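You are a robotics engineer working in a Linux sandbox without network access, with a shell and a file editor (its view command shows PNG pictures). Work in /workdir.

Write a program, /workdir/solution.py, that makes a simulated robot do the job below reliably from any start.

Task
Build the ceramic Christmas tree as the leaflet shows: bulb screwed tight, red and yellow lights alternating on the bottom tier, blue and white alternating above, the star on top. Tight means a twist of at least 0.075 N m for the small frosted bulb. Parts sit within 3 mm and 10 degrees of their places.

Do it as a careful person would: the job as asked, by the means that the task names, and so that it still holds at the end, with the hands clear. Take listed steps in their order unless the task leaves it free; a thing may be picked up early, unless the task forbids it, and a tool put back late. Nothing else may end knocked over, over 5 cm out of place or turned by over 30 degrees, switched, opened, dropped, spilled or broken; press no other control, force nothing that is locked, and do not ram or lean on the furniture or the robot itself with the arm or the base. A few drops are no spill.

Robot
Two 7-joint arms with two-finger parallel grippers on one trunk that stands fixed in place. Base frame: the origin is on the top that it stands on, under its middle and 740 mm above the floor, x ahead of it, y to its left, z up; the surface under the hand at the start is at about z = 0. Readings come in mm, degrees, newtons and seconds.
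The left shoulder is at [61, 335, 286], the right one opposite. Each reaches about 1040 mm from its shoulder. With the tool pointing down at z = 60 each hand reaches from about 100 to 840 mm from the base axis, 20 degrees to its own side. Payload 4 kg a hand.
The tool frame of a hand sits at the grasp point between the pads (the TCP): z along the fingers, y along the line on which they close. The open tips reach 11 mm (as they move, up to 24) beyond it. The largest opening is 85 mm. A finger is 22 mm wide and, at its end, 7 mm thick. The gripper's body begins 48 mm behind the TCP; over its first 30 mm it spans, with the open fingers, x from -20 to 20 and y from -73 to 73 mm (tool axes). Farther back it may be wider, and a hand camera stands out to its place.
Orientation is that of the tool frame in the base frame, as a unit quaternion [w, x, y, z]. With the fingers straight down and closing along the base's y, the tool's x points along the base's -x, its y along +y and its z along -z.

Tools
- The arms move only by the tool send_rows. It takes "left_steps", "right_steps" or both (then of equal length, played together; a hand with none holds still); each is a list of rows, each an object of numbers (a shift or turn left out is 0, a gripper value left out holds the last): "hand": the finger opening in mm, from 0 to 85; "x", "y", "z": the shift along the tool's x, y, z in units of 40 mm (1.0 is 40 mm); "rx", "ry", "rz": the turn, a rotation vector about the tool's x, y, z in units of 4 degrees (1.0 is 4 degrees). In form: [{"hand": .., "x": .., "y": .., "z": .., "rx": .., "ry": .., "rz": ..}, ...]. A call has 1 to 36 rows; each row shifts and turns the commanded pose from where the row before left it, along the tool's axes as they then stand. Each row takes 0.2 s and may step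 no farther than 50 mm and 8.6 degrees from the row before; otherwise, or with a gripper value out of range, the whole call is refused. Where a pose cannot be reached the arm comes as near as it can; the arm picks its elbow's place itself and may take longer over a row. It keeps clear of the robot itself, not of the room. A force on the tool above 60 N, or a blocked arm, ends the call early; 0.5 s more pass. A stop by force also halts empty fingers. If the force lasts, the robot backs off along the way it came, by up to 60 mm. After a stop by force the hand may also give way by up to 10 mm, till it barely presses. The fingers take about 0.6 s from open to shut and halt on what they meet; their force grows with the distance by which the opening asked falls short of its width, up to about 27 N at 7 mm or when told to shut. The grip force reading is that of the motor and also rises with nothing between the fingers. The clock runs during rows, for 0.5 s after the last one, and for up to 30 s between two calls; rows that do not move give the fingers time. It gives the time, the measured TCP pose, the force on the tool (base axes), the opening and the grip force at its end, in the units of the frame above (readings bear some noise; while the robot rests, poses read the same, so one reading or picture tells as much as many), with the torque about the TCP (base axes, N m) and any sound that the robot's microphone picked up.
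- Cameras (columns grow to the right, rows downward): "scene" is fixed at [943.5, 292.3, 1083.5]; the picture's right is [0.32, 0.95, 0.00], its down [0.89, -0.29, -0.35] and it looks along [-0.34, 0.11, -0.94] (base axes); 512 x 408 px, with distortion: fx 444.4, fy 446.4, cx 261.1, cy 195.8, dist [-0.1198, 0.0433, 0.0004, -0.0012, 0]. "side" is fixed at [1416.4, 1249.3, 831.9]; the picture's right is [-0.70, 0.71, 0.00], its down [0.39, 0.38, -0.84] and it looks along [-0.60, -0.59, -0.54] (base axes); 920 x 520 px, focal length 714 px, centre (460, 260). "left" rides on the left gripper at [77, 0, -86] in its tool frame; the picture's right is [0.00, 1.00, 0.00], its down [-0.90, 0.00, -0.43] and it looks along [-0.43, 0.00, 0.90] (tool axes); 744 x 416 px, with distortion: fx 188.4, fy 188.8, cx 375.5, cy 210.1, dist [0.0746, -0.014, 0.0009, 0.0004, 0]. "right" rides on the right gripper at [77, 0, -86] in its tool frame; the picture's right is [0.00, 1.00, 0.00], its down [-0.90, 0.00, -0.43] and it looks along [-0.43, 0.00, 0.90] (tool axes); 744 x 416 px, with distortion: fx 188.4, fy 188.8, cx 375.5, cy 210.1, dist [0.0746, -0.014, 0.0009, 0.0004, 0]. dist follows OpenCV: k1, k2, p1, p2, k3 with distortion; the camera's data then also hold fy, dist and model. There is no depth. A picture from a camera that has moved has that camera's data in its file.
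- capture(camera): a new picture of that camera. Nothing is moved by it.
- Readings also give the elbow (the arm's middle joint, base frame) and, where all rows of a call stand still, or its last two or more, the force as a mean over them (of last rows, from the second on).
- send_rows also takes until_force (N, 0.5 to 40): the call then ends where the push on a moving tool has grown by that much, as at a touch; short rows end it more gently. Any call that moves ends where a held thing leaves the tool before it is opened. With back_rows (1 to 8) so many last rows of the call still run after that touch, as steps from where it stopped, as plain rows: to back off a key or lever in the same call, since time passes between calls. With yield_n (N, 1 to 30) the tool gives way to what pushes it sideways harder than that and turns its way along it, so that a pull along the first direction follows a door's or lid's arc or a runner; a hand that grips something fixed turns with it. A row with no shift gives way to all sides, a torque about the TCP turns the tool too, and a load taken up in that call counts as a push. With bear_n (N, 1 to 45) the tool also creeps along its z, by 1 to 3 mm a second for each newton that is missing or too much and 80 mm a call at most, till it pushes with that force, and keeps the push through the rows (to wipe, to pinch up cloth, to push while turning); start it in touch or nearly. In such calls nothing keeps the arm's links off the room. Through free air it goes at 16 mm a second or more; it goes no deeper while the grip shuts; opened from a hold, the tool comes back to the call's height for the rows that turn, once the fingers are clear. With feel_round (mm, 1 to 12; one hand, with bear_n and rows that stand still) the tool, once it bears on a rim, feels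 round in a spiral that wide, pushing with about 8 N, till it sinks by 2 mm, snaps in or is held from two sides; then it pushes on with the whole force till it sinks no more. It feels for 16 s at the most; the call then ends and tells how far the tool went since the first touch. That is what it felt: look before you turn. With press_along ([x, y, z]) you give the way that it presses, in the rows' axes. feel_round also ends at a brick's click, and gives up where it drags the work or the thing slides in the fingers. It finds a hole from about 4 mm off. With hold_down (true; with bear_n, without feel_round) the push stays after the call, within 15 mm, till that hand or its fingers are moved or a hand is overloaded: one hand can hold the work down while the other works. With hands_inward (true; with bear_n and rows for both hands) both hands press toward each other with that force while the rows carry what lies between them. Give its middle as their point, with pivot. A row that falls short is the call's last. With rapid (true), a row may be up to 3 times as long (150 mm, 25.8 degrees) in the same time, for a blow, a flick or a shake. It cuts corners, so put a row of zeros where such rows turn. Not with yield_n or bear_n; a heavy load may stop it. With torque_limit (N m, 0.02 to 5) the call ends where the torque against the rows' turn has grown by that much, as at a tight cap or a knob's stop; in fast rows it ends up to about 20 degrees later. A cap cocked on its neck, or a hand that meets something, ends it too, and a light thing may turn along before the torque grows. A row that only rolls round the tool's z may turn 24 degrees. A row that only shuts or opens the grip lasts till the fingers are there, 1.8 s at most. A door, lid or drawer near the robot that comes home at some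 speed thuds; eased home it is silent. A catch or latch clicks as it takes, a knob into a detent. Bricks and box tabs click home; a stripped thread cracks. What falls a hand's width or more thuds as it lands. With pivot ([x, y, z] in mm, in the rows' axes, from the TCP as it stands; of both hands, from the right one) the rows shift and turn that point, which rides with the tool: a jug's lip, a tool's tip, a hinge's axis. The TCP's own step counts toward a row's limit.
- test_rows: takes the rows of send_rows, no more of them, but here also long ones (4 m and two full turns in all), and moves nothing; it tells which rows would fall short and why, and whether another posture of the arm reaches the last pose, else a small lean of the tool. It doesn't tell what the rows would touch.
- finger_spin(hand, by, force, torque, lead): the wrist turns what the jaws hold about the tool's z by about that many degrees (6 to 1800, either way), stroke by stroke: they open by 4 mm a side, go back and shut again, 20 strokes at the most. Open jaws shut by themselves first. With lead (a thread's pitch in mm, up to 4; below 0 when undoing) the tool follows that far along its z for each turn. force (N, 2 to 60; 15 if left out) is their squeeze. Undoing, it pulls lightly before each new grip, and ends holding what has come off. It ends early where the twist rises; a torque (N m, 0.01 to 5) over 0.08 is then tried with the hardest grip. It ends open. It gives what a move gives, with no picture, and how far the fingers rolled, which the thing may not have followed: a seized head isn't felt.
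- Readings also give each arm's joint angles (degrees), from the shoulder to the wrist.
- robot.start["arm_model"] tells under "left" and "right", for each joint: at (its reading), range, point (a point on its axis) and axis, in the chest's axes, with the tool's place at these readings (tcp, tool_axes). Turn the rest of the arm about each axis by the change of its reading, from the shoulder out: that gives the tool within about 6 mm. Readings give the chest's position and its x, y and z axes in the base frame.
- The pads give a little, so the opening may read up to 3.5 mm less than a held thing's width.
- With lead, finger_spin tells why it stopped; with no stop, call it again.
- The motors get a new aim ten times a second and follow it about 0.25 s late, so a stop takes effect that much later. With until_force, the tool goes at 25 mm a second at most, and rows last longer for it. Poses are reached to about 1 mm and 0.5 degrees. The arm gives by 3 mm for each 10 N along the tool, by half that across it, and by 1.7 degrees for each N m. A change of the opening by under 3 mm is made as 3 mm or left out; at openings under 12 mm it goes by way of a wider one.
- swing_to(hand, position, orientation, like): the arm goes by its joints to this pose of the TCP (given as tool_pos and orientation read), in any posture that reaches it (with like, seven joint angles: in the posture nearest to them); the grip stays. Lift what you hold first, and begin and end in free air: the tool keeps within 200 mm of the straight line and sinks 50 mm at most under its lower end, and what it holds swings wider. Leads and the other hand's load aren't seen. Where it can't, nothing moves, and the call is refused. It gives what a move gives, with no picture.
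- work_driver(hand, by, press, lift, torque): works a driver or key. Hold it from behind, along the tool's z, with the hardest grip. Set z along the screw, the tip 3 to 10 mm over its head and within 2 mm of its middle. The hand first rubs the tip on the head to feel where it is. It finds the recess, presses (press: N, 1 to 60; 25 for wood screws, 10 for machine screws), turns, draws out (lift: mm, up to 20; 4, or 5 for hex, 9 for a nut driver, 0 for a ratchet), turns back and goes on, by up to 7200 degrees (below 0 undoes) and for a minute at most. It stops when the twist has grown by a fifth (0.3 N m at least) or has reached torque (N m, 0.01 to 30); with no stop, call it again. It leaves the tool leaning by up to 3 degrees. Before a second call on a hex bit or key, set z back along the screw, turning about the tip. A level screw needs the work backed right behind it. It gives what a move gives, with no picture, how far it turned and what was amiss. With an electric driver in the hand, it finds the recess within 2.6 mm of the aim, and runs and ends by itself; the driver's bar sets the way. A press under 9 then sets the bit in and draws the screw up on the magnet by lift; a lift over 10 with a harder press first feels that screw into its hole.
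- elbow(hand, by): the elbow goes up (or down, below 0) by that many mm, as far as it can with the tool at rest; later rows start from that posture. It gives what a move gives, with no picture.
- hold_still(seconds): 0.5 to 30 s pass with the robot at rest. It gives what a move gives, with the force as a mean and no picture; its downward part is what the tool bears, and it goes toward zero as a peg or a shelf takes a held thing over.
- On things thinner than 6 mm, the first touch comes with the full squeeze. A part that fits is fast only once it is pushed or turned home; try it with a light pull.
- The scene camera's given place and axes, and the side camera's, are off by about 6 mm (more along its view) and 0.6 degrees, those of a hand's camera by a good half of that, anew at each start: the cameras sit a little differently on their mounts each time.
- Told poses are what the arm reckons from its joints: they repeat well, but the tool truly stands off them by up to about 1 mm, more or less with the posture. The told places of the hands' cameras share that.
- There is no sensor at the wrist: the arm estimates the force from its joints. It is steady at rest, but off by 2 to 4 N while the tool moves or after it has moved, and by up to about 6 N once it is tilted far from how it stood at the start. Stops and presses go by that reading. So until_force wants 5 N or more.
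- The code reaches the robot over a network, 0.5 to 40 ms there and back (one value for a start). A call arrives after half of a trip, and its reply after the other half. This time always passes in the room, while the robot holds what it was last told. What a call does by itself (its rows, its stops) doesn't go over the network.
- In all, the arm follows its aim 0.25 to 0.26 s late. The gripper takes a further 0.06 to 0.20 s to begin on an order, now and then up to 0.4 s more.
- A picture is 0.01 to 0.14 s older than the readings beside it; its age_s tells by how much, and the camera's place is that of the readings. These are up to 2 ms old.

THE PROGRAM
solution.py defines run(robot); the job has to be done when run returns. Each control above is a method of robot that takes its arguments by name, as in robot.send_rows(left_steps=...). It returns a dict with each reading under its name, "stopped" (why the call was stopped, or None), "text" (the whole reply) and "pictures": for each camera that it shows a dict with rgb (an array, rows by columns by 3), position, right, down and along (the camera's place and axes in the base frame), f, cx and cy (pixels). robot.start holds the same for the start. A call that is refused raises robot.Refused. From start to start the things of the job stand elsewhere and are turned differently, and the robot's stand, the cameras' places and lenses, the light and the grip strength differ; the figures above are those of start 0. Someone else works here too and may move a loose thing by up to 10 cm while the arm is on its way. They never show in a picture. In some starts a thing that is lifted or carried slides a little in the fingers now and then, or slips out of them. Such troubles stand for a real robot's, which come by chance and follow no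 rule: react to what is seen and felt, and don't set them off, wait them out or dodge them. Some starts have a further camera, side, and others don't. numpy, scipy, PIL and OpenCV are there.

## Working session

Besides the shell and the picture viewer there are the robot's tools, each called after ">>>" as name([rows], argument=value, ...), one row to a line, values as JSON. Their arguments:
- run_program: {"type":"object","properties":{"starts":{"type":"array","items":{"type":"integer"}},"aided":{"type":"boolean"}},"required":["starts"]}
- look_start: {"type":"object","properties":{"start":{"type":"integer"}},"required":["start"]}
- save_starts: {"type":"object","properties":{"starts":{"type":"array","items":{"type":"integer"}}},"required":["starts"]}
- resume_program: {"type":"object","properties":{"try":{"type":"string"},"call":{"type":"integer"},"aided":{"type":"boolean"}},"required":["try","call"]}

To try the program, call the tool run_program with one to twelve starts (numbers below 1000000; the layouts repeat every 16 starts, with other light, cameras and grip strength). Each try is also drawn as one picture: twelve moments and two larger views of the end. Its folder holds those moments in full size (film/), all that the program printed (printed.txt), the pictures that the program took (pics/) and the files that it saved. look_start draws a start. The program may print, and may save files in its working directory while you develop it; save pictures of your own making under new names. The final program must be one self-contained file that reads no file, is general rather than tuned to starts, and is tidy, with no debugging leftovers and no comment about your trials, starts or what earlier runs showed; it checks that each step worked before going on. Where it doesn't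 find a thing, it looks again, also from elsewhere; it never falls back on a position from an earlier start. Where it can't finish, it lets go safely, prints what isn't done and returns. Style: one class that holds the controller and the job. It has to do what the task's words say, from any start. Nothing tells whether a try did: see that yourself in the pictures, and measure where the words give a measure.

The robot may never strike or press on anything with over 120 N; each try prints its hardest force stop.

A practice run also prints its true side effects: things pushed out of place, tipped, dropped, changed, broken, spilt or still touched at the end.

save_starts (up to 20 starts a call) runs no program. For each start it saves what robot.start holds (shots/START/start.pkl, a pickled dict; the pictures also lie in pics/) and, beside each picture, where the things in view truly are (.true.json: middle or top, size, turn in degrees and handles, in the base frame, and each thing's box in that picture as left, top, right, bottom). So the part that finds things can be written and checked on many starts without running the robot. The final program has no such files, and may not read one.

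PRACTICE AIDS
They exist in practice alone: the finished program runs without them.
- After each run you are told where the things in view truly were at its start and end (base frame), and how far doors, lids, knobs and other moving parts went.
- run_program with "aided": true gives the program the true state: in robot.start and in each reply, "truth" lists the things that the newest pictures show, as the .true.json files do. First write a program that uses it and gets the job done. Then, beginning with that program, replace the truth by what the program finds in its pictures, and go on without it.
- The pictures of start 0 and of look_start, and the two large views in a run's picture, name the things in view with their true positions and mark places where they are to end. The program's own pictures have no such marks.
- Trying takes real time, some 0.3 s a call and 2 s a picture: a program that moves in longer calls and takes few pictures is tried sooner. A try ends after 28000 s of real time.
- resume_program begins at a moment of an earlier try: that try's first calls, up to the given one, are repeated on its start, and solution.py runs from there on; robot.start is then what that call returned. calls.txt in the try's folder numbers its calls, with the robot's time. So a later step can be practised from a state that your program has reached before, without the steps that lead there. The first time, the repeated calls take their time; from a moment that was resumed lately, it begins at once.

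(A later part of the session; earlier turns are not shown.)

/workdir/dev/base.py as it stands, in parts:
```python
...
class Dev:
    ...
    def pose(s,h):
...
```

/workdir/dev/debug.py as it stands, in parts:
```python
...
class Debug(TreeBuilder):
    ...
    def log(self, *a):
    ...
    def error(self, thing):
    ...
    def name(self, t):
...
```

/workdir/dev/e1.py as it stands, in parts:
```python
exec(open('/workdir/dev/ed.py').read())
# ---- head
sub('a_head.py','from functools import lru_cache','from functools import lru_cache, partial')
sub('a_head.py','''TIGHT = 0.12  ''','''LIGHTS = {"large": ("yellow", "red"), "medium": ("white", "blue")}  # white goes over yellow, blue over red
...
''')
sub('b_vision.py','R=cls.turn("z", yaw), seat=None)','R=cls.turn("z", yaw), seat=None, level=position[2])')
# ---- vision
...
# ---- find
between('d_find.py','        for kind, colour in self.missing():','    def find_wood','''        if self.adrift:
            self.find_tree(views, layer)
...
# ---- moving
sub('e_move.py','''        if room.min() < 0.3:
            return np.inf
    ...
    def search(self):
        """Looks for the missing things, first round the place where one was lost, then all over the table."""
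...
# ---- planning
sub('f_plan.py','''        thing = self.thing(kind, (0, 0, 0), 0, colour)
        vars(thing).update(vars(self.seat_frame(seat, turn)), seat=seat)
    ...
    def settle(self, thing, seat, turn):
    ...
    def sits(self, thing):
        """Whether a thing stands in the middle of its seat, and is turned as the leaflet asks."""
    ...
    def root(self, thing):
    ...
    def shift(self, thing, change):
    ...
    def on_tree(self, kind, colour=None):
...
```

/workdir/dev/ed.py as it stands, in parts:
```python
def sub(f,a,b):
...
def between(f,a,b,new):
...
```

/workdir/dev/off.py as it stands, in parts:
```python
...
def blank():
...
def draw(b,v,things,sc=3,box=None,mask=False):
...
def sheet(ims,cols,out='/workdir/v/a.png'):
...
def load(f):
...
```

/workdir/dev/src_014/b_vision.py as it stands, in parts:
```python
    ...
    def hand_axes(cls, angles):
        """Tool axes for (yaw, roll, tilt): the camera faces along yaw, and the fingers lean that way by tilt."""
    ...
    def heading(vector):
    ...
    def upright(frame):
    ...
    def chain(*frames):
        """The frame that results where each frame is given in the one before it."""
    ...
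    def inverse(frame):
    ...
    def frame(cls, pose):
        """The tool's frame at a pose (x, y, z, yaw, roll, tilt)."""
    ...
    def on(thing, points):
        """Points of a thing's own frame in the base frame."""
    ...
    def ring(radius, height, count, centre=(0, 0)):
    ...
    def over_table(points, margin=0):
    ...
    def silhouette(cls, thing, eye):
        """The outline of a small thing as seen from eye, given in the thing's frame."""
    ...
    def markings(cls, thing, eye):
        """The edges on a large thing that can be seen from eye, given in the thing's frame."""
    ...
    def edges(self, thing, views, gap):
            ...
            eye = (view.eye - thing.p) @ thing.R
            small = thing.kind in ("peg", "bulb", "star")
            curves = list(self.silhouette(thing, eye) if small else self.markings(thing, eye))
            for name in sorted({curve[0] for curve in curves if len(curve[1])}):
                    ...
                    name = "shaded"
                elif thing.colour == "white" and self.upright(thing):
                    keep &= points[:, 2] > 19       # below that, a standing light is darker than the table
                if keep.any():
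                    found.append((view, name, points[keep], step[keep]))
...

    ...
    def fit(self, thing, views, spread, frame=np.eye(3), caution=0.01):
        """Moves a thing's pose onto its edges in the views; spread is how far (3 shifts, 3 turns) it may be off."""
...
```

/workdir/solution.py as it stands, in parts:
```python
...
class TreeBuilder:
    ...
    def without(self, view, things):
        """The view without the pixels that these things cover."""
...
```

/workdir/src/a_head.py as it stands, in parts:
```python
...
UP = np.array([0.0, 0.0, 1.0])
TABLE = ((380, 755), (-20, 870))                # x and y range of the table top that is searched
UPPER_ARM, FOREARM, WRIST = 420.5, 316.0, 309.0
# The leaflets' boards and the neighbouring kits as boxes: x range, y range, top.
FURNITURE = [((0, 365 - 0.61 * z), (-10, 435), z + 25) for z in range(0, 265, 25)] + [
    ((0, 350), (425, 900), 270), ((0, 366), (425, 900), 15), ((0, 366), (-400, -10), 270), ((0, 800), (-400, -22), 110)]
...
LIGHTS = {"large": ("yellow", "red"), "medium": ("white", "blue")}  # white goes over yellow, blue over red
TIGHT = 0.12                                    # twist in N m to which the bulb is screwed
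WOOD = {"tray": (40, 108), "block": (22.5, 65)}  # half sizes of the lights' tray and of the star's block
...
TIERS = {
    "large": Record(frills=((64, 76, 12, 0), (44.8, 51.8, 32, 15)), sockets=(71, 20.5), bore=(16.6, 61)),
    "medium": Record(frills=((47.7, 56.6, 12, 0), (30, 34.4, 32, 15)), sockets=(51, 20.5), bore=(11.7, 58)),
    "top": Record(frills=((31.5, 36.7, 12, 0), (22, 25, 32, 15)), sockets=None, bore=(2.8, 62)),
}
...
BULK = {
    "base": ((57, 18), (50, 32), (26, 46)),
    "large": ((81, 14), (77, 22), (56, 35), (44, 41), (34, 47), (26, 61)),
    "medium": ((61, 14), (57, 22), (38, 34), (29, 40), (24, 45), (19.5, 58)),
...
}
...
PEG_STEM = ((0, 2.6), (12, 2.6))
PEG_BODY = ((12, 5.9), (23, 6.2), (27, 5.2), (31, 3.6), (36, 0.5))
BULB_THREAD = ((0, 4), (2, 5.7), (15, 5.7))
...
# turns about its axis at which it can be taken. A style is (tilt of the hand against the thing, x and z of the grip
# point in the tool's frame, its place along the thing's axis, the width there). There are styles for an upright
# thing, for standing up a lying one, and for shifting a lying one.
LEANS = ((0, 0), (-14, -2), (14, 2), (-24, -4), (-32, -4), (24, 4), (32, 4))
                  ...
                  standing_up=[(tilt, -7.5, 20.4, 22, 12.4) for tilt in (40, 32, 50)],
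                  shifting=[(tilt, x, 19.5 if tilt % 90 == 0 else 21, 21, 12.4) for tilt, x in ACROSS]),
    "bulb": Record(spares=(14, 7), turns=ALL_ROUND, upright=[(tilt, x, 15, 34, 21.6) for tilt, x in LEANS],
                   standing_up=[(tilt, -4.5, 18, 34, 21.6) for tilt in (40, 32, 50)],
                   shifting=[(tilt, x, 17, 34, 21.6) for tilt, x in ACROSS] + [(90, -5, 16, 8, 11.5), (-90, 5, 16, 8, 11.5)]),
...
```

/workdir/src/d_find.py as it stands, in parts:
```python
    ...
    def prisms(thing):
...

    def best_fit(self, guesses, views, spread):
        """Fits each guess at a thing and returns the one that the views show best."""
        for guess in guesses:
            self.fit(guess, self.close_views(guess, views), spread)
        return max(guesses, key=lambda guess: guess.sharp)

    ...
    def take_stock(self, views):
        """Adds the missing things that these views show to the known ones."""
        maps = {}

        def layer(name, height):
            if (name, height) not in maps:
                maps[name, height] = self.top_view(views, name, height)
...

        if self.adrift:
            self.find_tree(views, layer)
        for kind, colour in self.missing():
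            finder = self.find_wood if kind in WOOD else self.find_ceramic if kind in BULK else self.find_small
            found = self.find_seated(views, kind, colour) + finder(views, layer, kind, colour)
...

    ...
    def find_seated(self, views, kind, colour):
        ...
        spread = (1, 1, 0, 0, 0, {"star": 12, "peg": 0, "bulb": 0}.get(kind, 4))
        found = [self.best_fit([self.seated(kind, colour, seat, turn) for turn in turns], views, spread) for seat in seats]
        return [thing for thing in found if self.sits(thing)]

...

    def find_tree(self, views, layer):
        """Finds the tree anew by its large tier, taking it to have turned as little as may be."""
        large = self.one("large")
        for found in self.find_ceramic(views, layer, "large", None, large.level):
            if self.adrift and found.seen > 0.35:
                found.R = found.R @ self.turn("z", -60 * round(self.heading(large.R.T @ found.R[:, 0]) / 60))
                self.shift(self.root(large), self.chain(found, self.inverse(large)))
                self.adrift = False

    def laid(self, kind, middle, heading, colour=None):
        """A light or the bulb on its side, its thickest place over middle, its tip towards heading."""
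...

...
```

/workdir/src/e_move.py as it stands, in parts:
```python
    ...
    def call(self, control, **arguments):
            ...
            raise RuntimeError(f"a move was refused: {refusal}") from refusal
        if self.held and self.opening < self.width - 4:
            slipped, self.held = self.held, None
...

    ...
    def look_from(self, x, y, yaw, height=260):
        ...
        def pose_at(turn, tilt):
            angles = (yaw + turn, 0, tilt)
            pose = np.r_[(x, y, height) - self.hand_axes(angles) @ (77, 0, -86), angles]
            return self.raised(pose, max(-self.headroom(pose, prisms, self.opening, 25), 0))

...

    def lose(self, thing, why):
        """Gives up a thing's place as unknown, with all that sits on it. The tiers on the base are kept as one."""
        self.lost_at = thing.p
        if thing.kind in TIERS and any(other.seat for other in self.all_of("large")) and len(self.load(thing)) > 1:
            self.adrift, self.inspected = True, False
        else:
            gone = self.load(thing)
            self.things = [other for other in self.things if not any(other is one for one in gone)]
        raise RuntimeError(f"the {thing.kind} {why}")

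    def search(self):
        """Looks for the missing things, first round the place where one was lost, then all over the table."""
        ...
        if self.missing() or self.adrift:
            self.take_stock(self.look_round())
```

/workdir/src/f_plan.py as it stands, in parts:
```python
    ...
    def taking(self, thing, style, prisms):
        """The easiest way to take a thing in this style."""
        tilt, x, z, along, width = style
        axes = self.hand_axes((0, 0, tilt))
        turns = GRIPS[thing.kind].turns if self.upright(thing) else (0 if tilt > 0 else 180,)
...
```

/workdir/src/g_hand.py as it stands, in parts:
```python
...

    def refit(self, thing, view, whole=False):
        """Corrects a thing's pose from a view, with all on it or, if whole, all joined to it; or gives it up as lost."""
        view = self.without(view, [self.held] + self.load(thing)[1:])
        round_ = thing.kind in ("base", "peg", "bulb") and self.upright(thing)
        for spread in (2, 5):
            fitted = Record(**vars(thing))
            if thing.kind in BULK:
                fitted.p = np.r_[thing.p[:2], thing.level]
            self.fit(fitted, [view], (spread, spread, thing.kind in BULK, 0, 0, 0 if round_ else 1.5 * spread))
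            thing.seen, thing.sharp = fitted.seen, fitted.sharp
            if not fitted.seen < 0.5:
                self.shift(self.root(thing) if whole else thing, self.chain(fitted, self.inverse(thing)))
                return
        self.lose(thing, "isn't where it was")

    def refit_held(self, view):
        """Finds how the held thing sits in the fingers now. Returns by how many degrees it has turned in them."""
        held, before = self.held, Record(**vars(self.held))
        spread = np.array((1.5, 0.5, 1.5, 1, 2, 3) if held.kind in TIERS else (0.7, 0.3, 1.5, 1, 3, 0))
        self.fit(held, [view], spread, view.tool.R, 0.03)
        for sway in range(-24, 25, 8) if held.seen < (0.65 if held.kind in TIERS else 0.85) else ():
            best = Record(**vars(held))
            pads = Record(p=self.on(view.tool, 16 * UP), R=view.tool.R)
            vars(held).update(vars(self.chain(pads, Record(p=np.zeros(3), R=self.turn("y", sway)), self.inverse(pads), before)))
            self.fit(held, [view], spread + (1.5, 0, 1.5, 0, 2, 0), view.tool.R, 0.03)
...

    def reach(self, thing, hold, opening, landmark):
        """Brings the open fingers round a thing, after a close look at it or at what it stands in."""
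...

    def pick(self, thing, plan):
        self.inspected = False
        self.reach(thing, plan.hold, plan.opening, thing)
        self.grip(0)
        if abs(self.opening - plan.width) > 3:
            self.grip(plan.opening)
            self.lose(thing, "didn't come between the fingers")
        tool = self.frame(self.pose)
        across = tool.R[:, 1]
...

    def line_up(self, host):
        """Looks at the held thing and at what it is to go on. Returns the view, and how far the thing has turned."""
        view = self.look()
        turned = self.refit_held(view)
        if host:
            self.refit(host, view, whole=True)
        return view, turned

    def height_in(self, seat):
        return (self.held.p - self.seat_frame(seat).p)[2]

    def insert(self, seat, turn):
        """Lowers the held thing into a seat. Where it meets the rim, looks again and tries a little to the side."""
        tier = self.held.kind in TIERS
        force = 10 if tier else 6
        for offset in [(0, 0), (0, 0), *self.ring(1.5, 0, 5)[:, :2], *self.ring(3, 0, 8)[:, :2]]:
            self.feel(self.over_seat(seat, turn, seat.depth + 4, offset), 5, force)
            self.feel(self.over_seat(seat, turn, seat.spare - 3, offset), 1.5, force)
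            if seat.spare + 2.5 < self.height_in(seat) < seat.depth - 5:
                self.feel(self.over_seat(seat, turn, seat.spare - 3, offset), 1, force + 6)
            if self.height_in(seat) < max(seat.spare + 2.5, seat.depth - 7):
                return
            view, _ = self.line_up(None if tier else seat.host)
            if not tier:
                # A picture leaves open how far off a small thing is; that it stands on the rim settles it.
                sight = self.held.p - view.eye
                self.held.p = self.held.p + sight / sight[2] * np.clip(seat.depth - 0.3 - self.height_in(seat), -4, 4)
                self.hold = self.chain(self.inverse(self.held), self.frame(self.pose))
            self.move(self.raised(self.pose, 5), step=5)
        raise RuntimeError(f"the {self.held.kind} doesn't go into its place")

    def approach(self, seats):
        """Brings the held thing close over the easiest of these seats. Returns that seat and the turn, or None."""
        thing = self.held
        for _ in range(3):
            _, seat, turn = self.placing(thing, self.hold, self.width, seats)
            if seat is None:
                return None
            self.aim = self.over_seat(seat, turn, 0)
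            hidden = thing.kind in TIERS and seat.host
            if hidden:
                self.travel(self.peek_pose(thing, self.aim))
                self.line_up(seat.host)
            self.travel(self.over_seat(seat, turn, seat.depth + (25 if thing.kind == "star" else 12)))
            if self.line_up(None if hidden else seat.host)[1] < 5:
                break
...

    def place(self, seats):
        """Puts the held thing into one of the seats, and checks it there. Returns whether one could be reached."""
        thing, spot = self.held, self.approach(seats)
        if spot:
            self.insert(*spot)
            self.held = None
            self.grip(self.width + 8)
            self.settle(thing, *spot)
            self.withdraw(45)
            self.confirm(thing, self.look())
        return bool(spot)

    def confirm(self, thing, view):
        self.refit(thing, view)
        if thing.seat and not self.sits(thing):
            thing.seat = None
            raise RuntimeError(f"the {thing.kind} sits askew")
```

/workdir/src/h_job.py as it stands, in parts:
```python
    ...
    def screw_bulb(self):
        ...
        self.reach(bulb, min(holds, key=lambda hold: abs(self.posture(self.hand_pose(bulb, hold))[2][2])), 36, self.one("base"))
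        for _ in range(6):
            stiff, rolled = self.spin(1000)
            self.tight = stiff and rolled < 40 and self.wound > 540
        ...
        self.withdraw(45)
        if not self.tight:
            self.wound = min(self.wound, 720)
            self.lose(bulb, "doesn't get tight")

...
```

```bash
cd /workdir && grep -B6 -A8 "slipped" runs/018_start8/log.txt | cut -c1-220; grep -h "poke" runs/01[48]*/log.txt | python3 -c "
import sys,re,numpy as np
z=np.array([float(re.search(r'at \[(.*?)\]',l)[1].split()[2]) for l in sys.stdin if 'True' in l])
print(np.histogram(z,np.arange(-4,16,1)))
"; grep -n -B2 -A4 "isn't where" runs/01[4-8]_start13/log.txt | grep -i -B2 -A4 medium | cut -c1-200 | head -30
```

```text
[591|339]   insert medium [528. 465. 128. 151.   0.  25.] j [-11.  46.  -7.  72.  19.  83.  29.]
[595|341]     poke at [-0.5 -0.2 -0.4] True
[598|344]   v71 refit bluepeg seen 0.77/1.5 d [-3.   0.6 -0. ] [0. 0. 0.] err [-2.9  1.3  0.2] truetilt 0
[598|344] PICK top [489.4 290.    0. ]  pose [489. 290.  70. 149.   0.  -0.] cost 0.0 open 37.6
[602|348]   v72 refit top seen 0.94/2.2 d [0.3 0.1 0.1] [ 0.   0.  -0.1] err [ 0.7 -0.9  0.1] truetilt 0
[608|352] STOP stopped in row 5 (left hand): the held thing left the tool; the commanded pose is now the measured one [1.1, -0.2, -1.9] [ 489.6  290.    87.9 -211.1    0.1   -0. ]
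[609|353] TROUBLE the top slipped out of the fingers [ 489.6  290.    87.8 -211.1    0.1   -0. ] j [ -4.  34. -13. 106.  11.  41.  16.]
[617|363] STOCK 3 missing [] cpu 2 ['top [489.4 290.1   0. ] 0.93']
[617|363] PICK top [489.4 290.1   0. ]  pose [489. 290.  70. 164.   0.  -0.] cost 0.2 open 37.6
[621|365]   v76 refit top seen 0.92/2.1 d [ 0.  -0.1 -0.1] [ 0.   0.  -0.1] err [ 0.5 -0.1 -0.1] truetilt 0
[631|372]   v77 held top seen 0.94/2.5 d [-0.1  0.7 -0.3] [ 0.2  0.3 -0.4] err [ 0.8 -0.4  0.1] truetilt 0 w 17.3
[631|372]   v77 refit medium seen 1.00/2.6 d [ 0.3 -0.4 -0.4] [0.  0.  0.6] err [ 0.1 -0.4 -0.2] truetilt 0
[632|374]   v78 held top seen 0.97/2.5 d [-0.1  0.2  0. ] [ 0.  -0.  -0.3] err [ 0.3 -0.4  0.6] truetilt 1 w 17.3
[632|374]   insert medium [571. 442. 192. 166.   0.   0.] j [-18.  34. -10.  77.   6.  71.  21.]
[638|376]     poke at [-0.5 -0.3  0.1] False
(array([ 0,  1,  8, 28, 23, 15,  5,  4,  5,  5,  1,  4,  5, 13, 11, 17,  2,
        3,  1]), array([-4, -3, -2, -1,  0,  1,  2,  3,  4,  5,  6,  7,  8,  9, 10, 11, 12,
       13, 14, 15]))
runs/014_start13/log.txt-70-[331|158] PICK medium [623.8 267.    0. ]  pose [624. 267.  68. -86.   0.  -0.] cost 0.0 open 58.8
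runs/014_start13/log.txt-71-[333|160]   v43 refit medium seen 0.07/0.1 d [-2.1  1.7  0.2] [ 0.   0.  -0.3] err [ -6.3 -88.4   0.2] truetilt 0
runs/014_start13/log.txt:72:[333|160] TROUBLE the medium isn't where it was [623.7 267.4 122.3 -86.    0.   -0. ]
runs/014_start13/log.txt-73-[340|168] STOCK 3 missing [] cpu 3 ['medium [627.8 357.7   0. ] 0.91']
runs/014_start13/log.txt-74-[340|168] PICK medium [627.8 357.7   0. ]  pose [628. 358.  68. -82.   0.  -0.] cost 0.1 open 58.8
runs/014_start13/log.txt-75-[345|170]   v47 refit medium seen 0.80/2.0 d [ 0.  -0.2  0.2] [0.  0.  0.1] err [-0.2  0.5  0.2] truetilt 0
runs/014_start13/log.txt-76-[354|176]   v48 held medium seen 0.75/2.0 d [-0.6 -0.2  0.5] [ 0.6 -1.3  0.1] err [-0.2  0.3 -0.3] truetilt 1 w 40.1
--
runs/018_start13/log.txt-12-[100|57] PICK bulb [519.6 440.3  41.3]  pose [520. 440.  90. -75.   0.  -0.] cost 0.0 open 35.6
runs/018_start13/log.txt-13-[103|60]   v18 refit bulb seen 0.13/0.4 d [0. 0. 0.] [0. 0. 0.] 
runs/018_start13/log.txt:14:[103|60] TROUBLE the bulb isn't where it was [519.3 441.  145.9 -75.    0.4   0.4] j [ -8.  31.   9.  96.  -6.  53. -85.]
```

```bash
cd /workdir && cp -r src dev/src_018 && python3 - <<'E'
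exec(open('/workdir/dev/ed.py').read())
sub('a_head.py','PEG_BODY = ((12, 5.9), (23, 6.2), (27, 5.2), (31, 3.6), (36, 0.5))','PEG_BODY = ((12, 4.8), (17, 5.8), (23, 6.2), (27.5, 5.5), (31.5, 3.9), (36.3, 0.8))')
sub('b_vision.py','''                elif thing.colour == "white" and self.upright(thing):
                    keep &= points[:, 2] > 19       # below that, a standing light is darker than the table
''','''                elif thing.kind == "peg" and thing is not self.held and self.upright(thing):
                    keep &= points[:, 2] > (19 if name == "white" else 11)      # below that it is in its own shadow
''')
sub('d_find.py','''    def best_fit(self, guesses, views, spread):
        """Fits each guess at a thing and returns the one that the views show best."""
        for guess in guesses:
            self.fit(guess, self.close_views(guess, views), spread)
''','''    def best_fit(self, guesses, views, spread, caution=0.01):
        """Fits each guess at a thing and returns the one that the views show best."""
        for guess in guesses:
            self.fit(guess, self.close_views(guess, views), spread, caution=caution)
''')
sub('d_find.py','''for turn in turns], views, spread) for seat in seats]''','''for turn in turns], views, spread, 0.05) for seat in seats]''')
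between('d_find.py','    def find_tree(','    def laid(','''    def find_tree(self, views, layer):
        """Finds the tree anew by its widest part, taking it to have turned as little as may be."""
        part = (self.on_tree("large") or self.all_of("base"))[0]
        for found in self.find_ceramic(views, layer, part.kind, None, part.level):
            if self.adrift and found.seen > 0.35:
                found.R = found.R @ self.turn("z", -60 * round(self.heading(part.R.T @ found.R[:, 0]) / 60))
                self.shift(self.root(part), self.chain(found, self.inverse(part)))
                self.adrift = False

''')
between('e_move.py','    def lose(','    def search(','''    def lose(self, thing, why):
        """Gives up a thing's place as unknown, with all that sits on it. What is built on the base is kept as one."""
        self.lost_at, self.inspected = thing.p, False
        gone = self.load(thing)
        if thing.kind == "base" and len(gone) > 1:
            self.adrift = True
        else:
            self.things = [other for other in self.things if not any(other is one for one in gone)]
        raise RuntimeError(f"the {thing.kind} {why}")

''')
sub('e_move.py','''            self.take_stock(self.look_round())
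''','''            self.take_stock(self.look_round())
        if self.adrift:
            raise RuntimeError("the tree is not to be seen")
''')
between('g_hand.py','    def refit(','    def reach(','''    def refit(self, thing, view, whole=False):
        """Corrects a thing's pose from a view, with all on it or, if whole, all joined to it; or gives it up as lost."""
        view = self.without(view, [self.held] + self.load(thing)[1:])
        moved = self.root(thing) if whole else thing
        turn = 0 if thing.kind in ("base", "peg", "bulb") and self.upright(thing) else 1.5
        small = thing.kind in SMALL
        for spread in (2,) if small else (2, 5):
            fitted = Record(**vars(thing))
            if thing.kind in BULK:
                fitted.p = np.r_[thing.p[:2], thing.level]
            self.fit(fitted, [view], (spread, spread, 0.5 * (thing.kind in BULK), 0, 0, turn * spread))
            thing.seen, thing.sharp = fitted.seen, fitted.sharp
            if not fitted.seen < (0.65 if small else 0.5) and np.linalg.norm(fitted.p - thing.p) < 3 * spread:
                self.shift(moved, self.chain(fitted, self.inverse(thing)))
                return
        self.lose(moved, "isn't where it was")

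    def refit_held(self, view):
        """Finds how the held thing sits in the fingers now, for it may have slid."""
        spread = (1.5, 0.5, 2.5, 0.7, 1, 3) if self.held.kind in TIERS else (1, 0.3, 1, 0.5, 1.5, 0)
        self.fit(self.held, [view], spread, view.tool.R, 0.03)
        self.hold = self.chain(self.inverse(self.held), view.tool)

''')
between('g_hand.py','    def line_up(','    def height_in(','''    def line_up(self, host):
        """Looks at the held thing and at what it is to go on."""
        view = self.look()
        self.refit_held(view)
        if host:
            self.refit(host, view, whole=True)
        self.eye = view.eye

''')
between('g_hand.py','    def insert(','    def place(','''    def insert(self, seat, turn):
        """Lowers the held thing into a seat. Where it meets the rim, tries again a little to the side."""
        tier = self.held.kind in TIERS
        force, home = (10, 6) if tier else (6, seat.spare + 3)
        for tries, offset in enumerate([(0, 0), (0, 0), *self.ring(1.5, 0, 5)[:, :2], *self.ring(3, 0, 8)[:, :2]]):
            self.feel(self.over_seat(seat, turn, seat.depth + 4, offset), 5, force)
            self.feel(self.over_seat(seat, turn, seat.spare - 3, offset), 1.5, force)
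            if home < self.height_in(seat) + 1 < seat.depth - 4:
                self.feel(self.over_seat(seat, turn, seat.spare - 3, offset), 1, force + 6)
            if self.height_in(seat) < home:
                return
            if not tier and not tries:
                # A picture leaves open how far off a small thing is; that it stands on the rim settles it.
                sight = self.held.p - self.on(self.frame(self.pose), CAMERA)
                sight /= np.linalg.norm(sight)
                self.held.p = self.held.p + sight * np.clip((seat.depth - 0.5 - self.height_in(seat)) * sight[2] / (sight[2] ** 2 + 0.1), -3, 3)
                self.hold = self.chain(self.inverse(self.held), self.frame(self.pose))
            self.move(self.raised(self.pose, 5 if tries % 6 else 12), step=5)
            if tries % 6 == 0 and (tier or tries):
                self.line_up(None if tier else seat.host)
        raise RuntimeError(f"the {self.held.kind} doesn't go into its place")

    def approach(self, seat, turn):
        """Brings the held thing close over a seat."""
        thing = self.held
        self.aim = self.over_seat(seat, turn, 0)
        hidden = thing.kind in TIERS and seat.host
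        if hidden:
            self.travel(self.peek_pose(thing, self.aim))
            self.line_up(seat.host)
        self.travel(self.over_seat(seat, turn, seat.depth + (25 if thing.kind == "star" else 12)))
        self.line_up(None if hidden else seat.host)

''')
between('g_hand.py','    def place(',None,'''    def place(self, seats):
        """Puts the held thing into the easiest of the seats, and checks it there. Returns whether one could be reached."""
        thing = self.held
        _, seat, turn = self.placing(thing, self.hold, self.width, seats)
        if seat is None:
            return False
        self.approach(seat, turn)
        self.insert(seat, turn)
        self.held = None
        self.grip(self.width + 8)
        self.settle(thing, seat, turn)
        self.withdraw(45)
        self.confirm(thing, self.look())
        return True

    def confirm(self, thing, view):
        """Checks that a thing is where it was put."""
        if thing.seat and thing.kind in SMALL:
            fitted = Record(**vars(thing))
            self.fit(fitted, [view], (1, 1, 0, 0, 0, 0), caution=0.05)
            if fitted.seen < (0.3 if thing.kind == "bulb" else 0.6):
                self.lose(thing, "doesn't stand in its place")
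            return
        self.refit(thing, view)
        if thing.seat and not self.sits(thing):
            thing.seat = None
            raise RuntimeError(f"the {thing.kind} sits askew")
''')
sub('g_hand.py','''        self.eye = view.eye
''','')
sub('a_head.py','''UPPER_ARM, FOREARM, WRIST = 420.5, 316.0, 309.0
''','''UPPER_ARM, FOREARM, WRIST = 420.5, 316.0, 309.0
CAMERA = (77, 0, -86)                           # in the tool's frame
''')
sub('a_head.py','''TIGHT = 0.12 ''','''SMALL = ("peg", "bulb", "star")
TIGHT = 0.12 ''')
sub('e_move.py','@ (77, 0, -86), angles]','@ CAMERA, angles]')
sub('b_vision.py','''            small = thing.kind in ("peg", "bulb", "star")
            curves = list(self.silhouette(thing, eye) if small else self.markings(thing, eye))''','''            curves = list(self.silhouette(thing, eye) if thing.kind in SMALL else self.markings(thing, eye))''')
sub('h_job.py','''        for _ in range(6):
            stiff, rolled = self.spin(1000)''','''        self.close_on(bulb, 2 * LYING["bulb"][1], 36)
        for _ in range(6):
            stiff, rolled = self.spin(1000)''')
sub('h_job.py','''            self.lose(bulb, "doesn't get tight")''','''            raise RuntimeError("the bulb doesn't get tight")''')
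sub('g_hand.py','''    def pick(self, thing, plan):
        self.inspected = False
        self.reach(thing, plan.hold, plan.opening, thing)
        self.grip(0)
        if abs(self.opening - plan.width) > 3:
            self.grip(plan.opening)
            self.lose(thing, "didn't come between the fingers")
''','''    def close_on(self, thing, width, opening):
        self.grip(0)
        if abs(self.opening - width) > 3:
            self.grip(opening)
            self.lose(thing, "didn't come between the fingers")

    def pick(self, thing, plan):
        self.inspected = False
        self.reach(thing, plan.hold, plan.opening, thing)
        self.close_on(thing, plan.width, plan.opening)
''')
sub('h_job.py','''        if not self.tight:
            yield "screwing''','''        if self.adrift:
            yield "finding the tree", self.search
        if not self.tight:
            yield "screwing''')
E
python3 - <<'E'
s=open('/workdir/dev/debug.py').read()
s=s.replace('''    def pick(self, thing, plan):''','''    def confirm(self, thing, view):
        if thing.seat and thing.kind in SMALL:
            f = Record(**vars(thing)); self.fit(f, [view], (1, 1, 0, 0, 0, 0), caution=0.05)
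            self.log(f"  v{view.n} confirm", self.name(thing), f"seen {f.seen:.2f}/{f.sharp:.1f} d", f.p - thing.p, self.error(thing))
        super().confirm(thing, view)
    def pick(self, thing, plan):''')
open('/workdir/dev/debug.py','w').write(s)
E
export OMP_NUM_THREADS=1; cat > dev/w10.py <<'E'
exec(open('/workdir/dev/off.py').read())
import re
from collections import defaultdict
acc=defaultdict(list)
for dd in sorted(glob.glob('runs/018_start*')):
    prev=False
    for f in sorted(glob.glob(dd+'/v*.pkl')):
        d=pickle.load(open(f,'rb')); h=d['held']
        if h is not None and not prev and h.kind=='peg' and h.R[2,2]>.9:
            b,v=load(f); h=b.held
            T=[t for t in v.truth if h.colour in t['name']]
            if not T: continue
            c=b.on(h,18*UP); t=min(T,key=lambda t:np.linalg.norm(c-t['centre']))
            if t['tilt']>2 or np.linalg.norm(c-t['centre'])>6: continue
            s=c-v.eye; s/=np.linalg.norm(s); n=np.cross(v.tool.R[:,1],s)
            h.p=h.p+(t['centre']-c); p0=h.p.copy(); R0=h.R
            b.refit_held(v)
            acc[h.colour=='white',round(b.pose[5]/10)*10].append(((h.p-p0)@n,(b.on(h,18*UP)-t['centre'])@n,(h.p-p0)@s,(Rot.from_matrix(h.R@R0.T).as_rotvec(degrees=True)@v.tool.R)[1],h.seen))
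        prev=d['held'] is not None
for k in sorted(acc): A=np.array(acc[k]); print(k,len(A),A.mean(0),A.std(0))
E
python3 dev/w10.py
```

```text
(False, -30) 1 [ 1.37  1.39  0.23 -0.06  0.67] [0. 0. 0. 0. 0.]
(False, -20) 12 [ 0.94  0.96  0.1  -0.07  0.9 ] [0.41 0.45 0.18 0.37 0.11]
(False, -10) 18 [ 0.05  0.17  0.11 -0.39  0.93] [0.82 0.82 0.22 0.7  0.06]
(False, 0) 34 [-0.16  0.02  0.26 -0.69  0.96] [0.44 0.47 0.21 0.55 0.06]
(False, 10) 4 [-0.14  0.05  0.4  -0.88  0.92] [0.32 0.4  0.27 0.53 0.11]
(False, 20) 5 [-0.13 -0.09  0.1  -0.25  0.88] [0.37 0.32 0.37 0.61 0.05]
(False, 30) 3 [-0.15 -0.13  0.09 -0.17  0.86] [0.27 0.29 0.21 0.16 0.01]
(False, 40) 1 [-0.3  -0.32 -0.07  0.28  0.74] [0. 0. 0. 0. 0.]
(True, -20) 7 [-0.9  -1.15 -0.26  0.83  0.9 ] [1.51 1.46 0.38 0.96 0.06]
(True, -10) 7 [ 0.08  0.12 -0.16 -0.16  0.97] [0.33 0.38 0.13 0.3  0.02]
(True, 0) 2 [ 0.57  0.4  -0.29  0.7   0.89] [0.3  0.25 0.06 0.17 0.01]
(True, 10) 10 [-0.08 -0.08 -0.08  0.03  0.92] [0.46 0.45 0.49 0.84 0.04]
(True, 30) 1 [-0.45 -0.47 -0.23  0.19  0.91] [0. 0. 0. 0. 0.]
```

```bash
cd /workdir && export OMP_NUM_THREADS=1; for s in 7 9 10 1; do echo $s; grep -E "TROUBLE|STOCK" runs/018_start$s/log.txt | cut -c1-150 | tail -4; ls runs/018_start$s/v*.pkl | tail -1; done; cat dev/t8.py
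```

```text
7
[520|300] STOCK 3 missing [] cpu 1 ['redpeg [527.4 335.6   0. ] 0.53']
[520|300] TROUBLE the peg offers no grip [ 470.1  387.2  164.5 -105.3   -0.1   -8.2] j [-22.  25. -26. 107.  25.  51. -93.]
[531|307] STOCK 3 missing [] cpu 1 ['redpeg [506.  508.3   0. ] 0.96']
[550|315] TROUBLE the peg didn't come between the fingers [ 513.   512.4   40.7 -285.3   -0.     0.3] j [-27.  44.  -8.  97.   9.  40. 120.]
runs/018_start7/v072.pkl
9
[764|484] STOCK 3 missing [] cpu 1 ['bluepeg [521.2 401.9   6.2] 1.00']
[764|484] TROUBLE the peg offers no grip [ 479.1  287.1  163.9 -101.8   -0.    -8. ] j [ 44.  30.  46. 106. -16.  53. -70.]
[772|491] STOCK 3 missing [] cpu 1 ['bluepeg [521.3 401.7   6.2] 1.00']
[772|491] TROUBLE the peg offers no grip [ 479.   286.7  164.5 -101.7   -0.1   -7.8] j [ 44.  30.  46. 106. -17.  53. -70.]
runs/018_start9/v124.pkl
10
[737|452] STOCK 3 missing [] cpu 1 ['bluepeg [501.4 581.3   6.2] 1.00']
[737|452] TROUBLE the peg offers no grip [501.3 471.6 164.6 -62.6  -0.   -8. ] j [  0.  31.  19.  94.  -2.  58. -99.]
[746|460] STOCK 3 missing [] cpu 1 ['bluepeg [501.4 581.1   6.2] 1.00']
[746|460] TROUBLE the peg offers no grip [501.7 472.  164.  -62.6  -0.   -8.2] j [  1.  31.  21.  94.  -3.  57. -98.]
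runs/018_start10/v101.pkl
1
[860|565] TROUBLE there is no place for the peg [ 529.9  754.5  165.2 -240.3   -0.3   -7.6] j [-50.  54. -11.  49.   1.  79. 103.]
[864|566] TROUBLE there is no place for the peg [ 530.   756.1  195.3 -240.3   -0.3   -7.8] j [-50.  53. -11.  46.   1.  84. 103.]
[866|567] TROUBLE there is no place for the peg [ 529.3  755.9  224.8 -240.3   -0.2   -7.8] j [-50.  52. -11.  41.   1.  89. 103.]
[866|567] TROUBLE there is no place for the peg [ 529.3  755.9  224.8 -240.3   -0.2   -7.8] j [-50.  52. -11.  41.   1.  89. 103.]
runs/018_start1/v138.pkl
from off import *
for s in map(int,sys.argv[1:]):
    b=blank(); b.mount,b.grey,F=pickle.load(open(f'data/found{s}.pkl','rb')); b.things=F
    out=[]; t0=time.time()
    def pick(t,plan): b.cur=t,plan
    def place(seats):
        t,plan=b.cur; lying=not b.upright(t)
        c,seat,turn=b.placing(t,plan.hold,plan.width,seats); pose=b.hand_pose(t,plan.hold); to=seat.host.kind if seat.host else 'table'
        if plan.cost>4 or lying or to=='tray': out.append(f"{(t.colour or t.kind)}{'L'*int(lying)}>{to} t{pose[5]:.0f} o{plan.opening:.0f} c{plan.cost:.1f}/{c:.1f}")
        vars(t).update(vars(b.seat_frame(seat,turn)),seat=seat if seat.host else None)
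    b.pick,b.place=pick,place
    try:
        while not b.stack('bulb'): pass
        while not b.clear_base(): pass
        b.stack('large')
        while not b.set_light('large',('yellow','red')): pass
        b.stack('medium')
        while not b.set_light('medium',('white','blue')): pass
        b.stack('top'); b.stack('star')
    except RuntimeError as e: out.append(str(e))
    print(s,f'{time.time()-t0:.0f}s',' | '.join(out),flush=True)
```

```bash
cd /workdir && export OMP_NUM_THREADS=1; cat > dev/w11.py <<'E'
exec(open('/workdir/dev/off.py').read())
ims=[]
for s,n in ((7,60),(7,66),(9,124),(10,101)):
    b,v=load(f'runs/018_start{s}/v{n:03d}.pkl')
    ims.append(draw(b,v,b.things,2,(172,8,572,408)))
    print(s,[(t.kind,t.colour,t.p.round()) for t in b.things if t.kind in('base','tray') or t.kind=='peg' and not t.seat],[ (t['name'],t['centre'],t['yaw'],t['tilt']) for t in v.truth if 'peg' in t['name'] and t['tilt']>20])
sheet(ims,2)
E
python3 dev/w11.py; grep -E "STOCK" runs/018_start7/log.txt | cut -c1-150
```

```text
7 [('tray', None, array([640., 678.,   0.])), ('base', None, array([486., 417.,   0.])), ('peg', 'blue', array([615., 815.,   0.])), ('peg', 'blue', array([498., 787.,   0.])), ('peg', 'blue', array([715., 782.,   0.])), ('peg', 'white', array([465., 633.,   0.])), ('peg', 'white', array([640., 533.,   0.])), ('peg', 'white', array([441., 631.,   0.]))] [('red peg light', [403.0, 384.0, 6.0], 134.0, 90)]
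7 [('tray', None, array([640., 678.,   0.])), ('base', None, array([486., 417.,   0.])), ('peg', 'blue', array([615., 815.,   0.])), ('peg', 'blue', array([498., 787.,   0.])), ('peg', 'blue', array([715., 782.,   0.])), ('peg', 'white', array([465., 633.,   0.])), ('peg', 'white', array([640., 533.,   0.])), ('peg', 'white', array([441., 631.,   0.]))] [('red peg light', [403.0, 384.0, 6.0], 134.0, 90)]
9 [('tray', None, array([641., 680.,   0.])), ('base', None, array([671., 486.,   1.]))] [('blue peg light', [504.0, 409.0, 6.0], 66.0, 90)]
10 [('tray', None, array([639., 680.,   0.])), ('base', None, array([562., 437.,   0.]))] [('blue peg light', [520.0, 584.0, 6.0], 98.0, 90)]
[33|27] STOCK 11 missing [] cpu 33 ['large [606.7  89.4   0. ] 0.84', 'medium [629.2 285.    0. ] 0.82']
[478|268] STOCK 3 missing [] cpu 1 ['redpeg [388.8 369.5   6.2] 0.91']
[485|275] STOCK 3 missing [] cpu 1 ['redpeg [516.6 500.6   0. ] 1.00']
[496|282] STOCK 3 missing [] cpu 1 ['redpeg [387.4 366.7   6.2] 0.57']
[504|289] STOCK 3 missing [] cpu 1 ['redpeg [517.2 501.2   0. ] 1.00']
[520|300] STOCK 3 missing [] cpu 1 ['redpeg [527.4 335.6   0. ] 0.53']
[531|307] STOCK 3 missing [] cpu 1 ['redpeg [506.  508.3   0. ] 0.96']
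```

View /workdir/v/a.png

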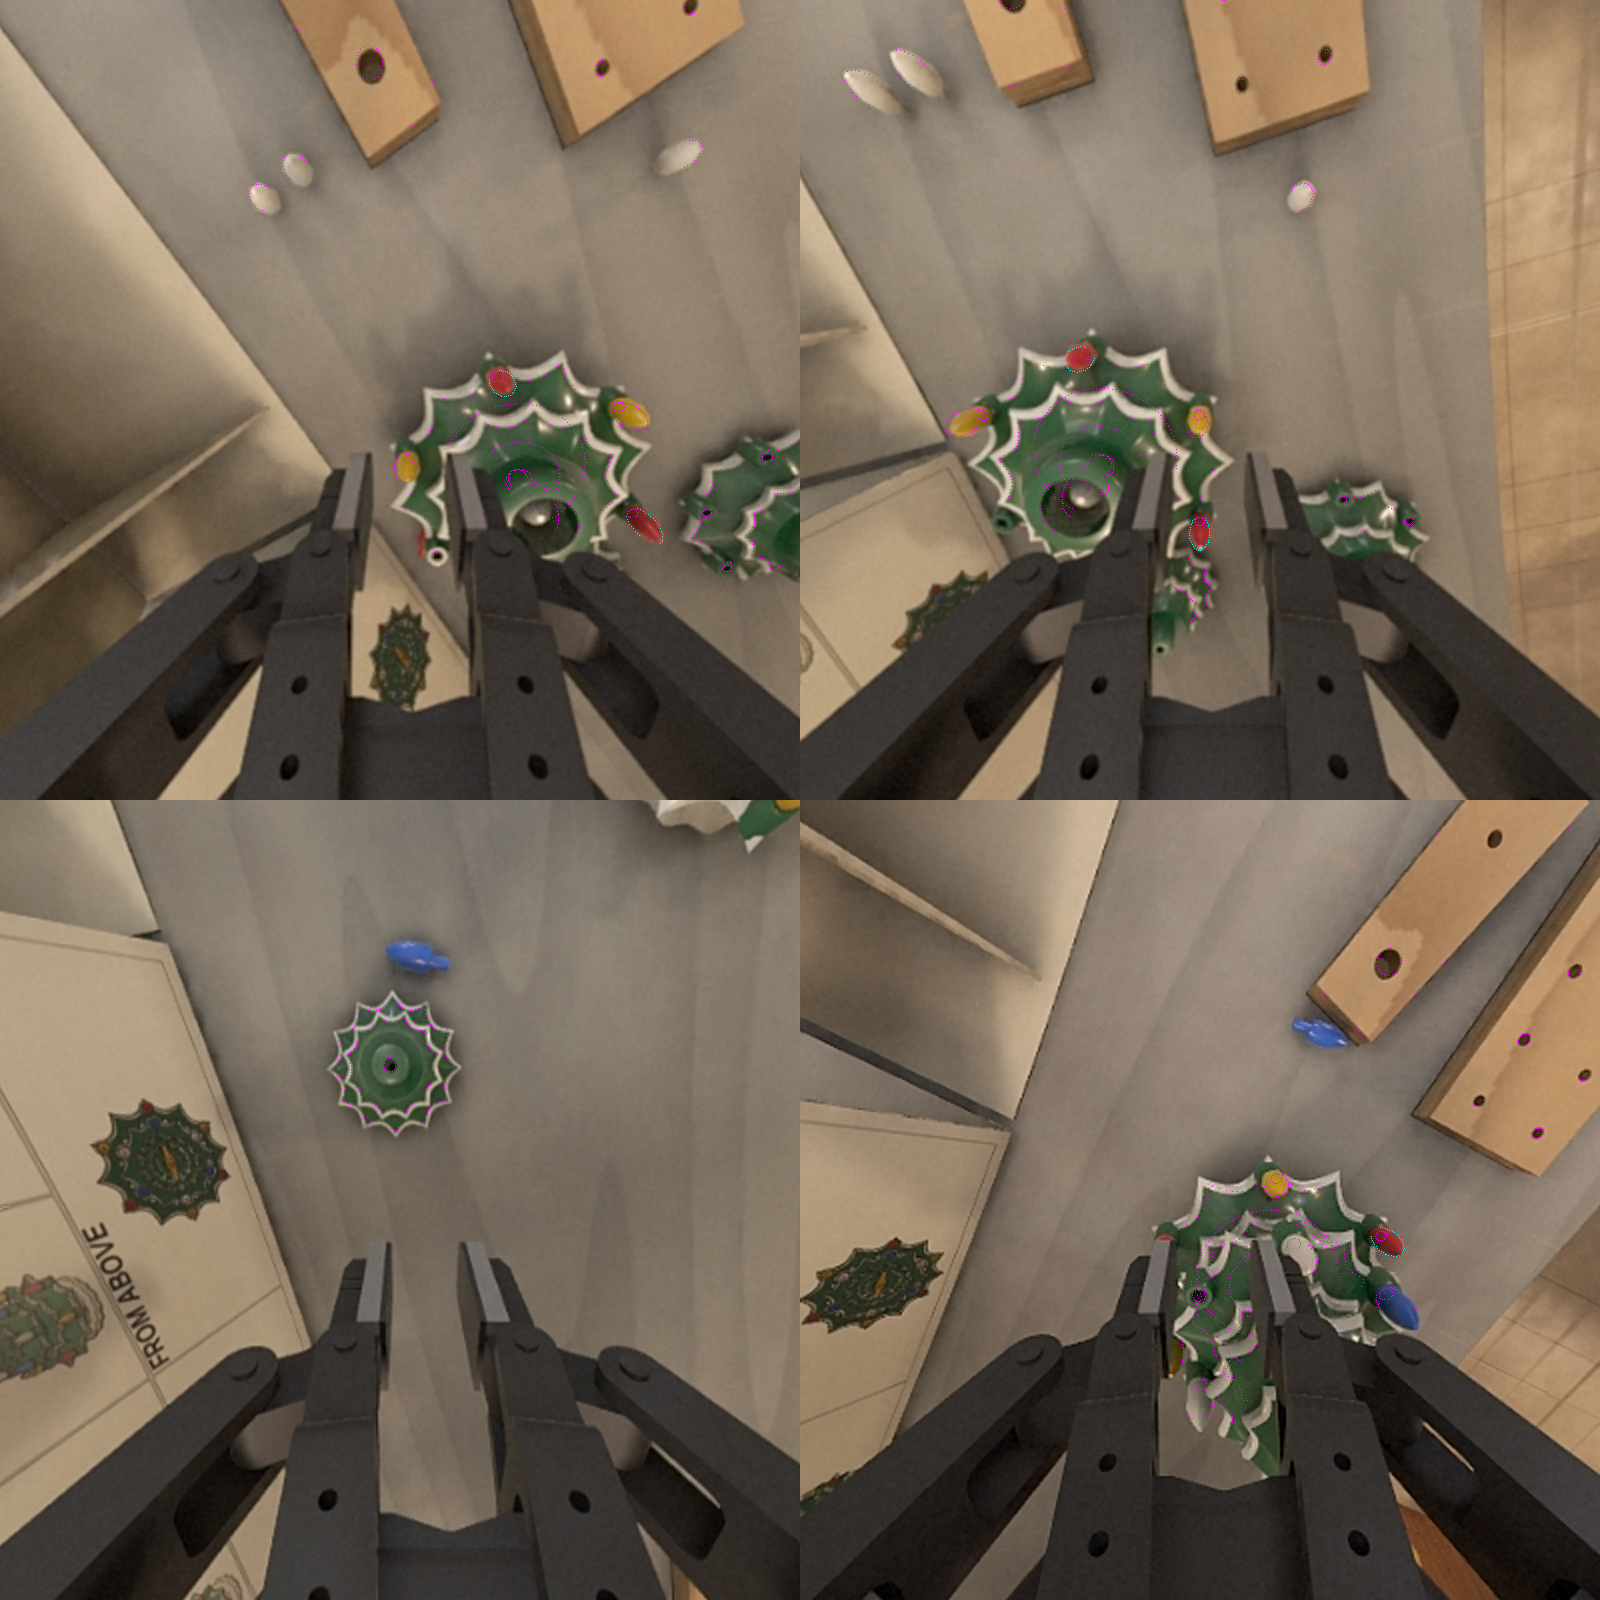

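```bash
cd /workdir && export OMP_NUM_THREADS=1; python3 - <<'E'
exec(open('/workdir/dev/ed.py').read())
sub('a_head.py','''                  shifting=[(tilt, x, 19.5 if tilt % 90 == 0 else 21, 21, 12.4) for tilt, x in ACROSS]),''',
'''                  shifting=[(tilt, x, 19.5 if tilt % 90 == 0 else 21, 21, 12.4) for tilt, x in ACROSS]
                  + [(90, -6.5, 19.5, 6, 5.2), (-90, 6.5, 19.5, 6, 5.2)]
                  + [(90, x, 19, 18, 36, swing) for x in (0, -7, 7) for swing in (90, -90)]),''')
sub('a_head.py','''# point in the tool's frame, its place along the thing's axis, the width there). There are styles for an upright
# thing, for standing up a lying one, and for shifting a lying one.''','''# point in the tool's frame, its place along the thing's axis, the width there and, for a grip from end to end, the
# hand's swing). There are styles for an upright thing, for standing up a lying one, and for shifting a lying one.''')
sub('f_plan.py','''        tilt, x, z, along, width = style
        axes = self.hand_axes((0, 0, tilt))''','''        tilt, x, z, along, width, *swing = style
        axes = self.turn("x", sum(swing)) @ self.hand_axes((0, 0, tilt))''')
sub('e_move.py','''        if self.held and self.opening < self.width - 4:''','''        if self.held and (self.opening < self.width - 4 or "left the tool" in (self.reply["stopped"] or "")):''')
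sub('d_find.py','''        maps = {}

''','''        maps = {}
        views = [self.without(view, [] if self.adrift else self.all_of("peg")) for view in views]

''')
E
cat > dev/t9.py <<'E'
exec(open('/workdir/dev/off.py').read())
rng=np.random.default_rng(1)
from collections import Counter
C=Counter()
for s in map(int,sys.argv[1:]):
    b=blank(); b.mount,b.grey,F=pickle.load(open(f'data/found{s}.pkl','rb')); b.things=F
    for t in F: t.level=0 if not t.seat else 10
    base=b.one('base'); b.settle(b.one('bulb'),b.stack_seats('bulb')[0],0); b.settle(b.one('large'),b.stack_seats('large')[0],0)
    for peg in b.all_of('peg'):
        if not b.upright(peg) or np.linalg.norm(peg.p-base.p)<112: continue
        old=dict(vars(peg))
        for k in range(50):
            h=rng.uniform(0,360); mid=old['p']+b.turn('z',h)[:,0]*21+np.r_[rng.normal(0,12,2),0]
            new=b.laid('peg',mid,h+rng.normal(0,30),peg.colour)
            others=[t for t in F if t is not peg and t.kind!='large' and t.kind!='bulb']
            if not any(b.covered(b.on(new,a*UP),others,r) for a,r in BALLS['peg']) and b.over_table(mid): break
        vars(peg).update(vars(new))
        t0=time.time()
        plans=((t,seats,b.plan(t,seats)) for t,seats in b.moves([peg],b.socket_seats('red')) if seats)
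        t,seats,plan=next((e for e in plans if e[2]),(None,)*3)
        what='none' if not plan else ('other' if t is not peg else (seats[0].host.kind if seats[0].host else f'lay{plan.width}'))
        C[what]+=1
        if not plan: print(s,mid.round(),round(b.heading(new.R[:,2])),[(o.kind,round(b.gaps(b.on(new,20*UP),b.prisms(o))[0].min())) for o in F if o is not peg and b.covered(b.on(new,20*UP),[o],30)],f'{time.time()-t0:.0f}s',flush=True)
        vars(peg).update(old)
print(C)
E
(python3 dev/t9.py 0 1 2 3 4 5 6 7 > /tmp/a.txt &  python3 dev/t9.py 8 9 10 11 12 13 14 15 > /tmp/b.txt; wait); cat /tmp/a.txt /tmp/b.txt
```

```text
0 [604. 857.   0.] 137 [] 1s
0 [742. 824.   0.] -61 [] 1s
1 [587. 693.   0.] -59 [('tray', 13)] 1s
1 [696. 850.   0.] -43 [] 1s
2 [428. 463.   0.] -39 [('large', 29)] 1s
4 [399. 571.   0.] -90 [] 1s
5 [389. 640.   0.] 139 [] 1s
5 [656. 435.   0.] 92 [('large', 26)] 1s
Counter({'lay12.4': 53, 'other': 9, 'none': 8, 'lay36': 7, 'lay5.2': 5, 'large': 2})
9 [725. 767.   0.] -65 [] 1s
11 [683. 828.   0.] 167 [] 1s
14 [687. 864.   0.] 102 [] 1s
15 [656. 824.   0.] -77 [] 0s
Counter({'lay12.4': 58, 'other': 9, 'large': 5, 'lay5.2': 5, 'none': 4, 'lay36': 4})
```

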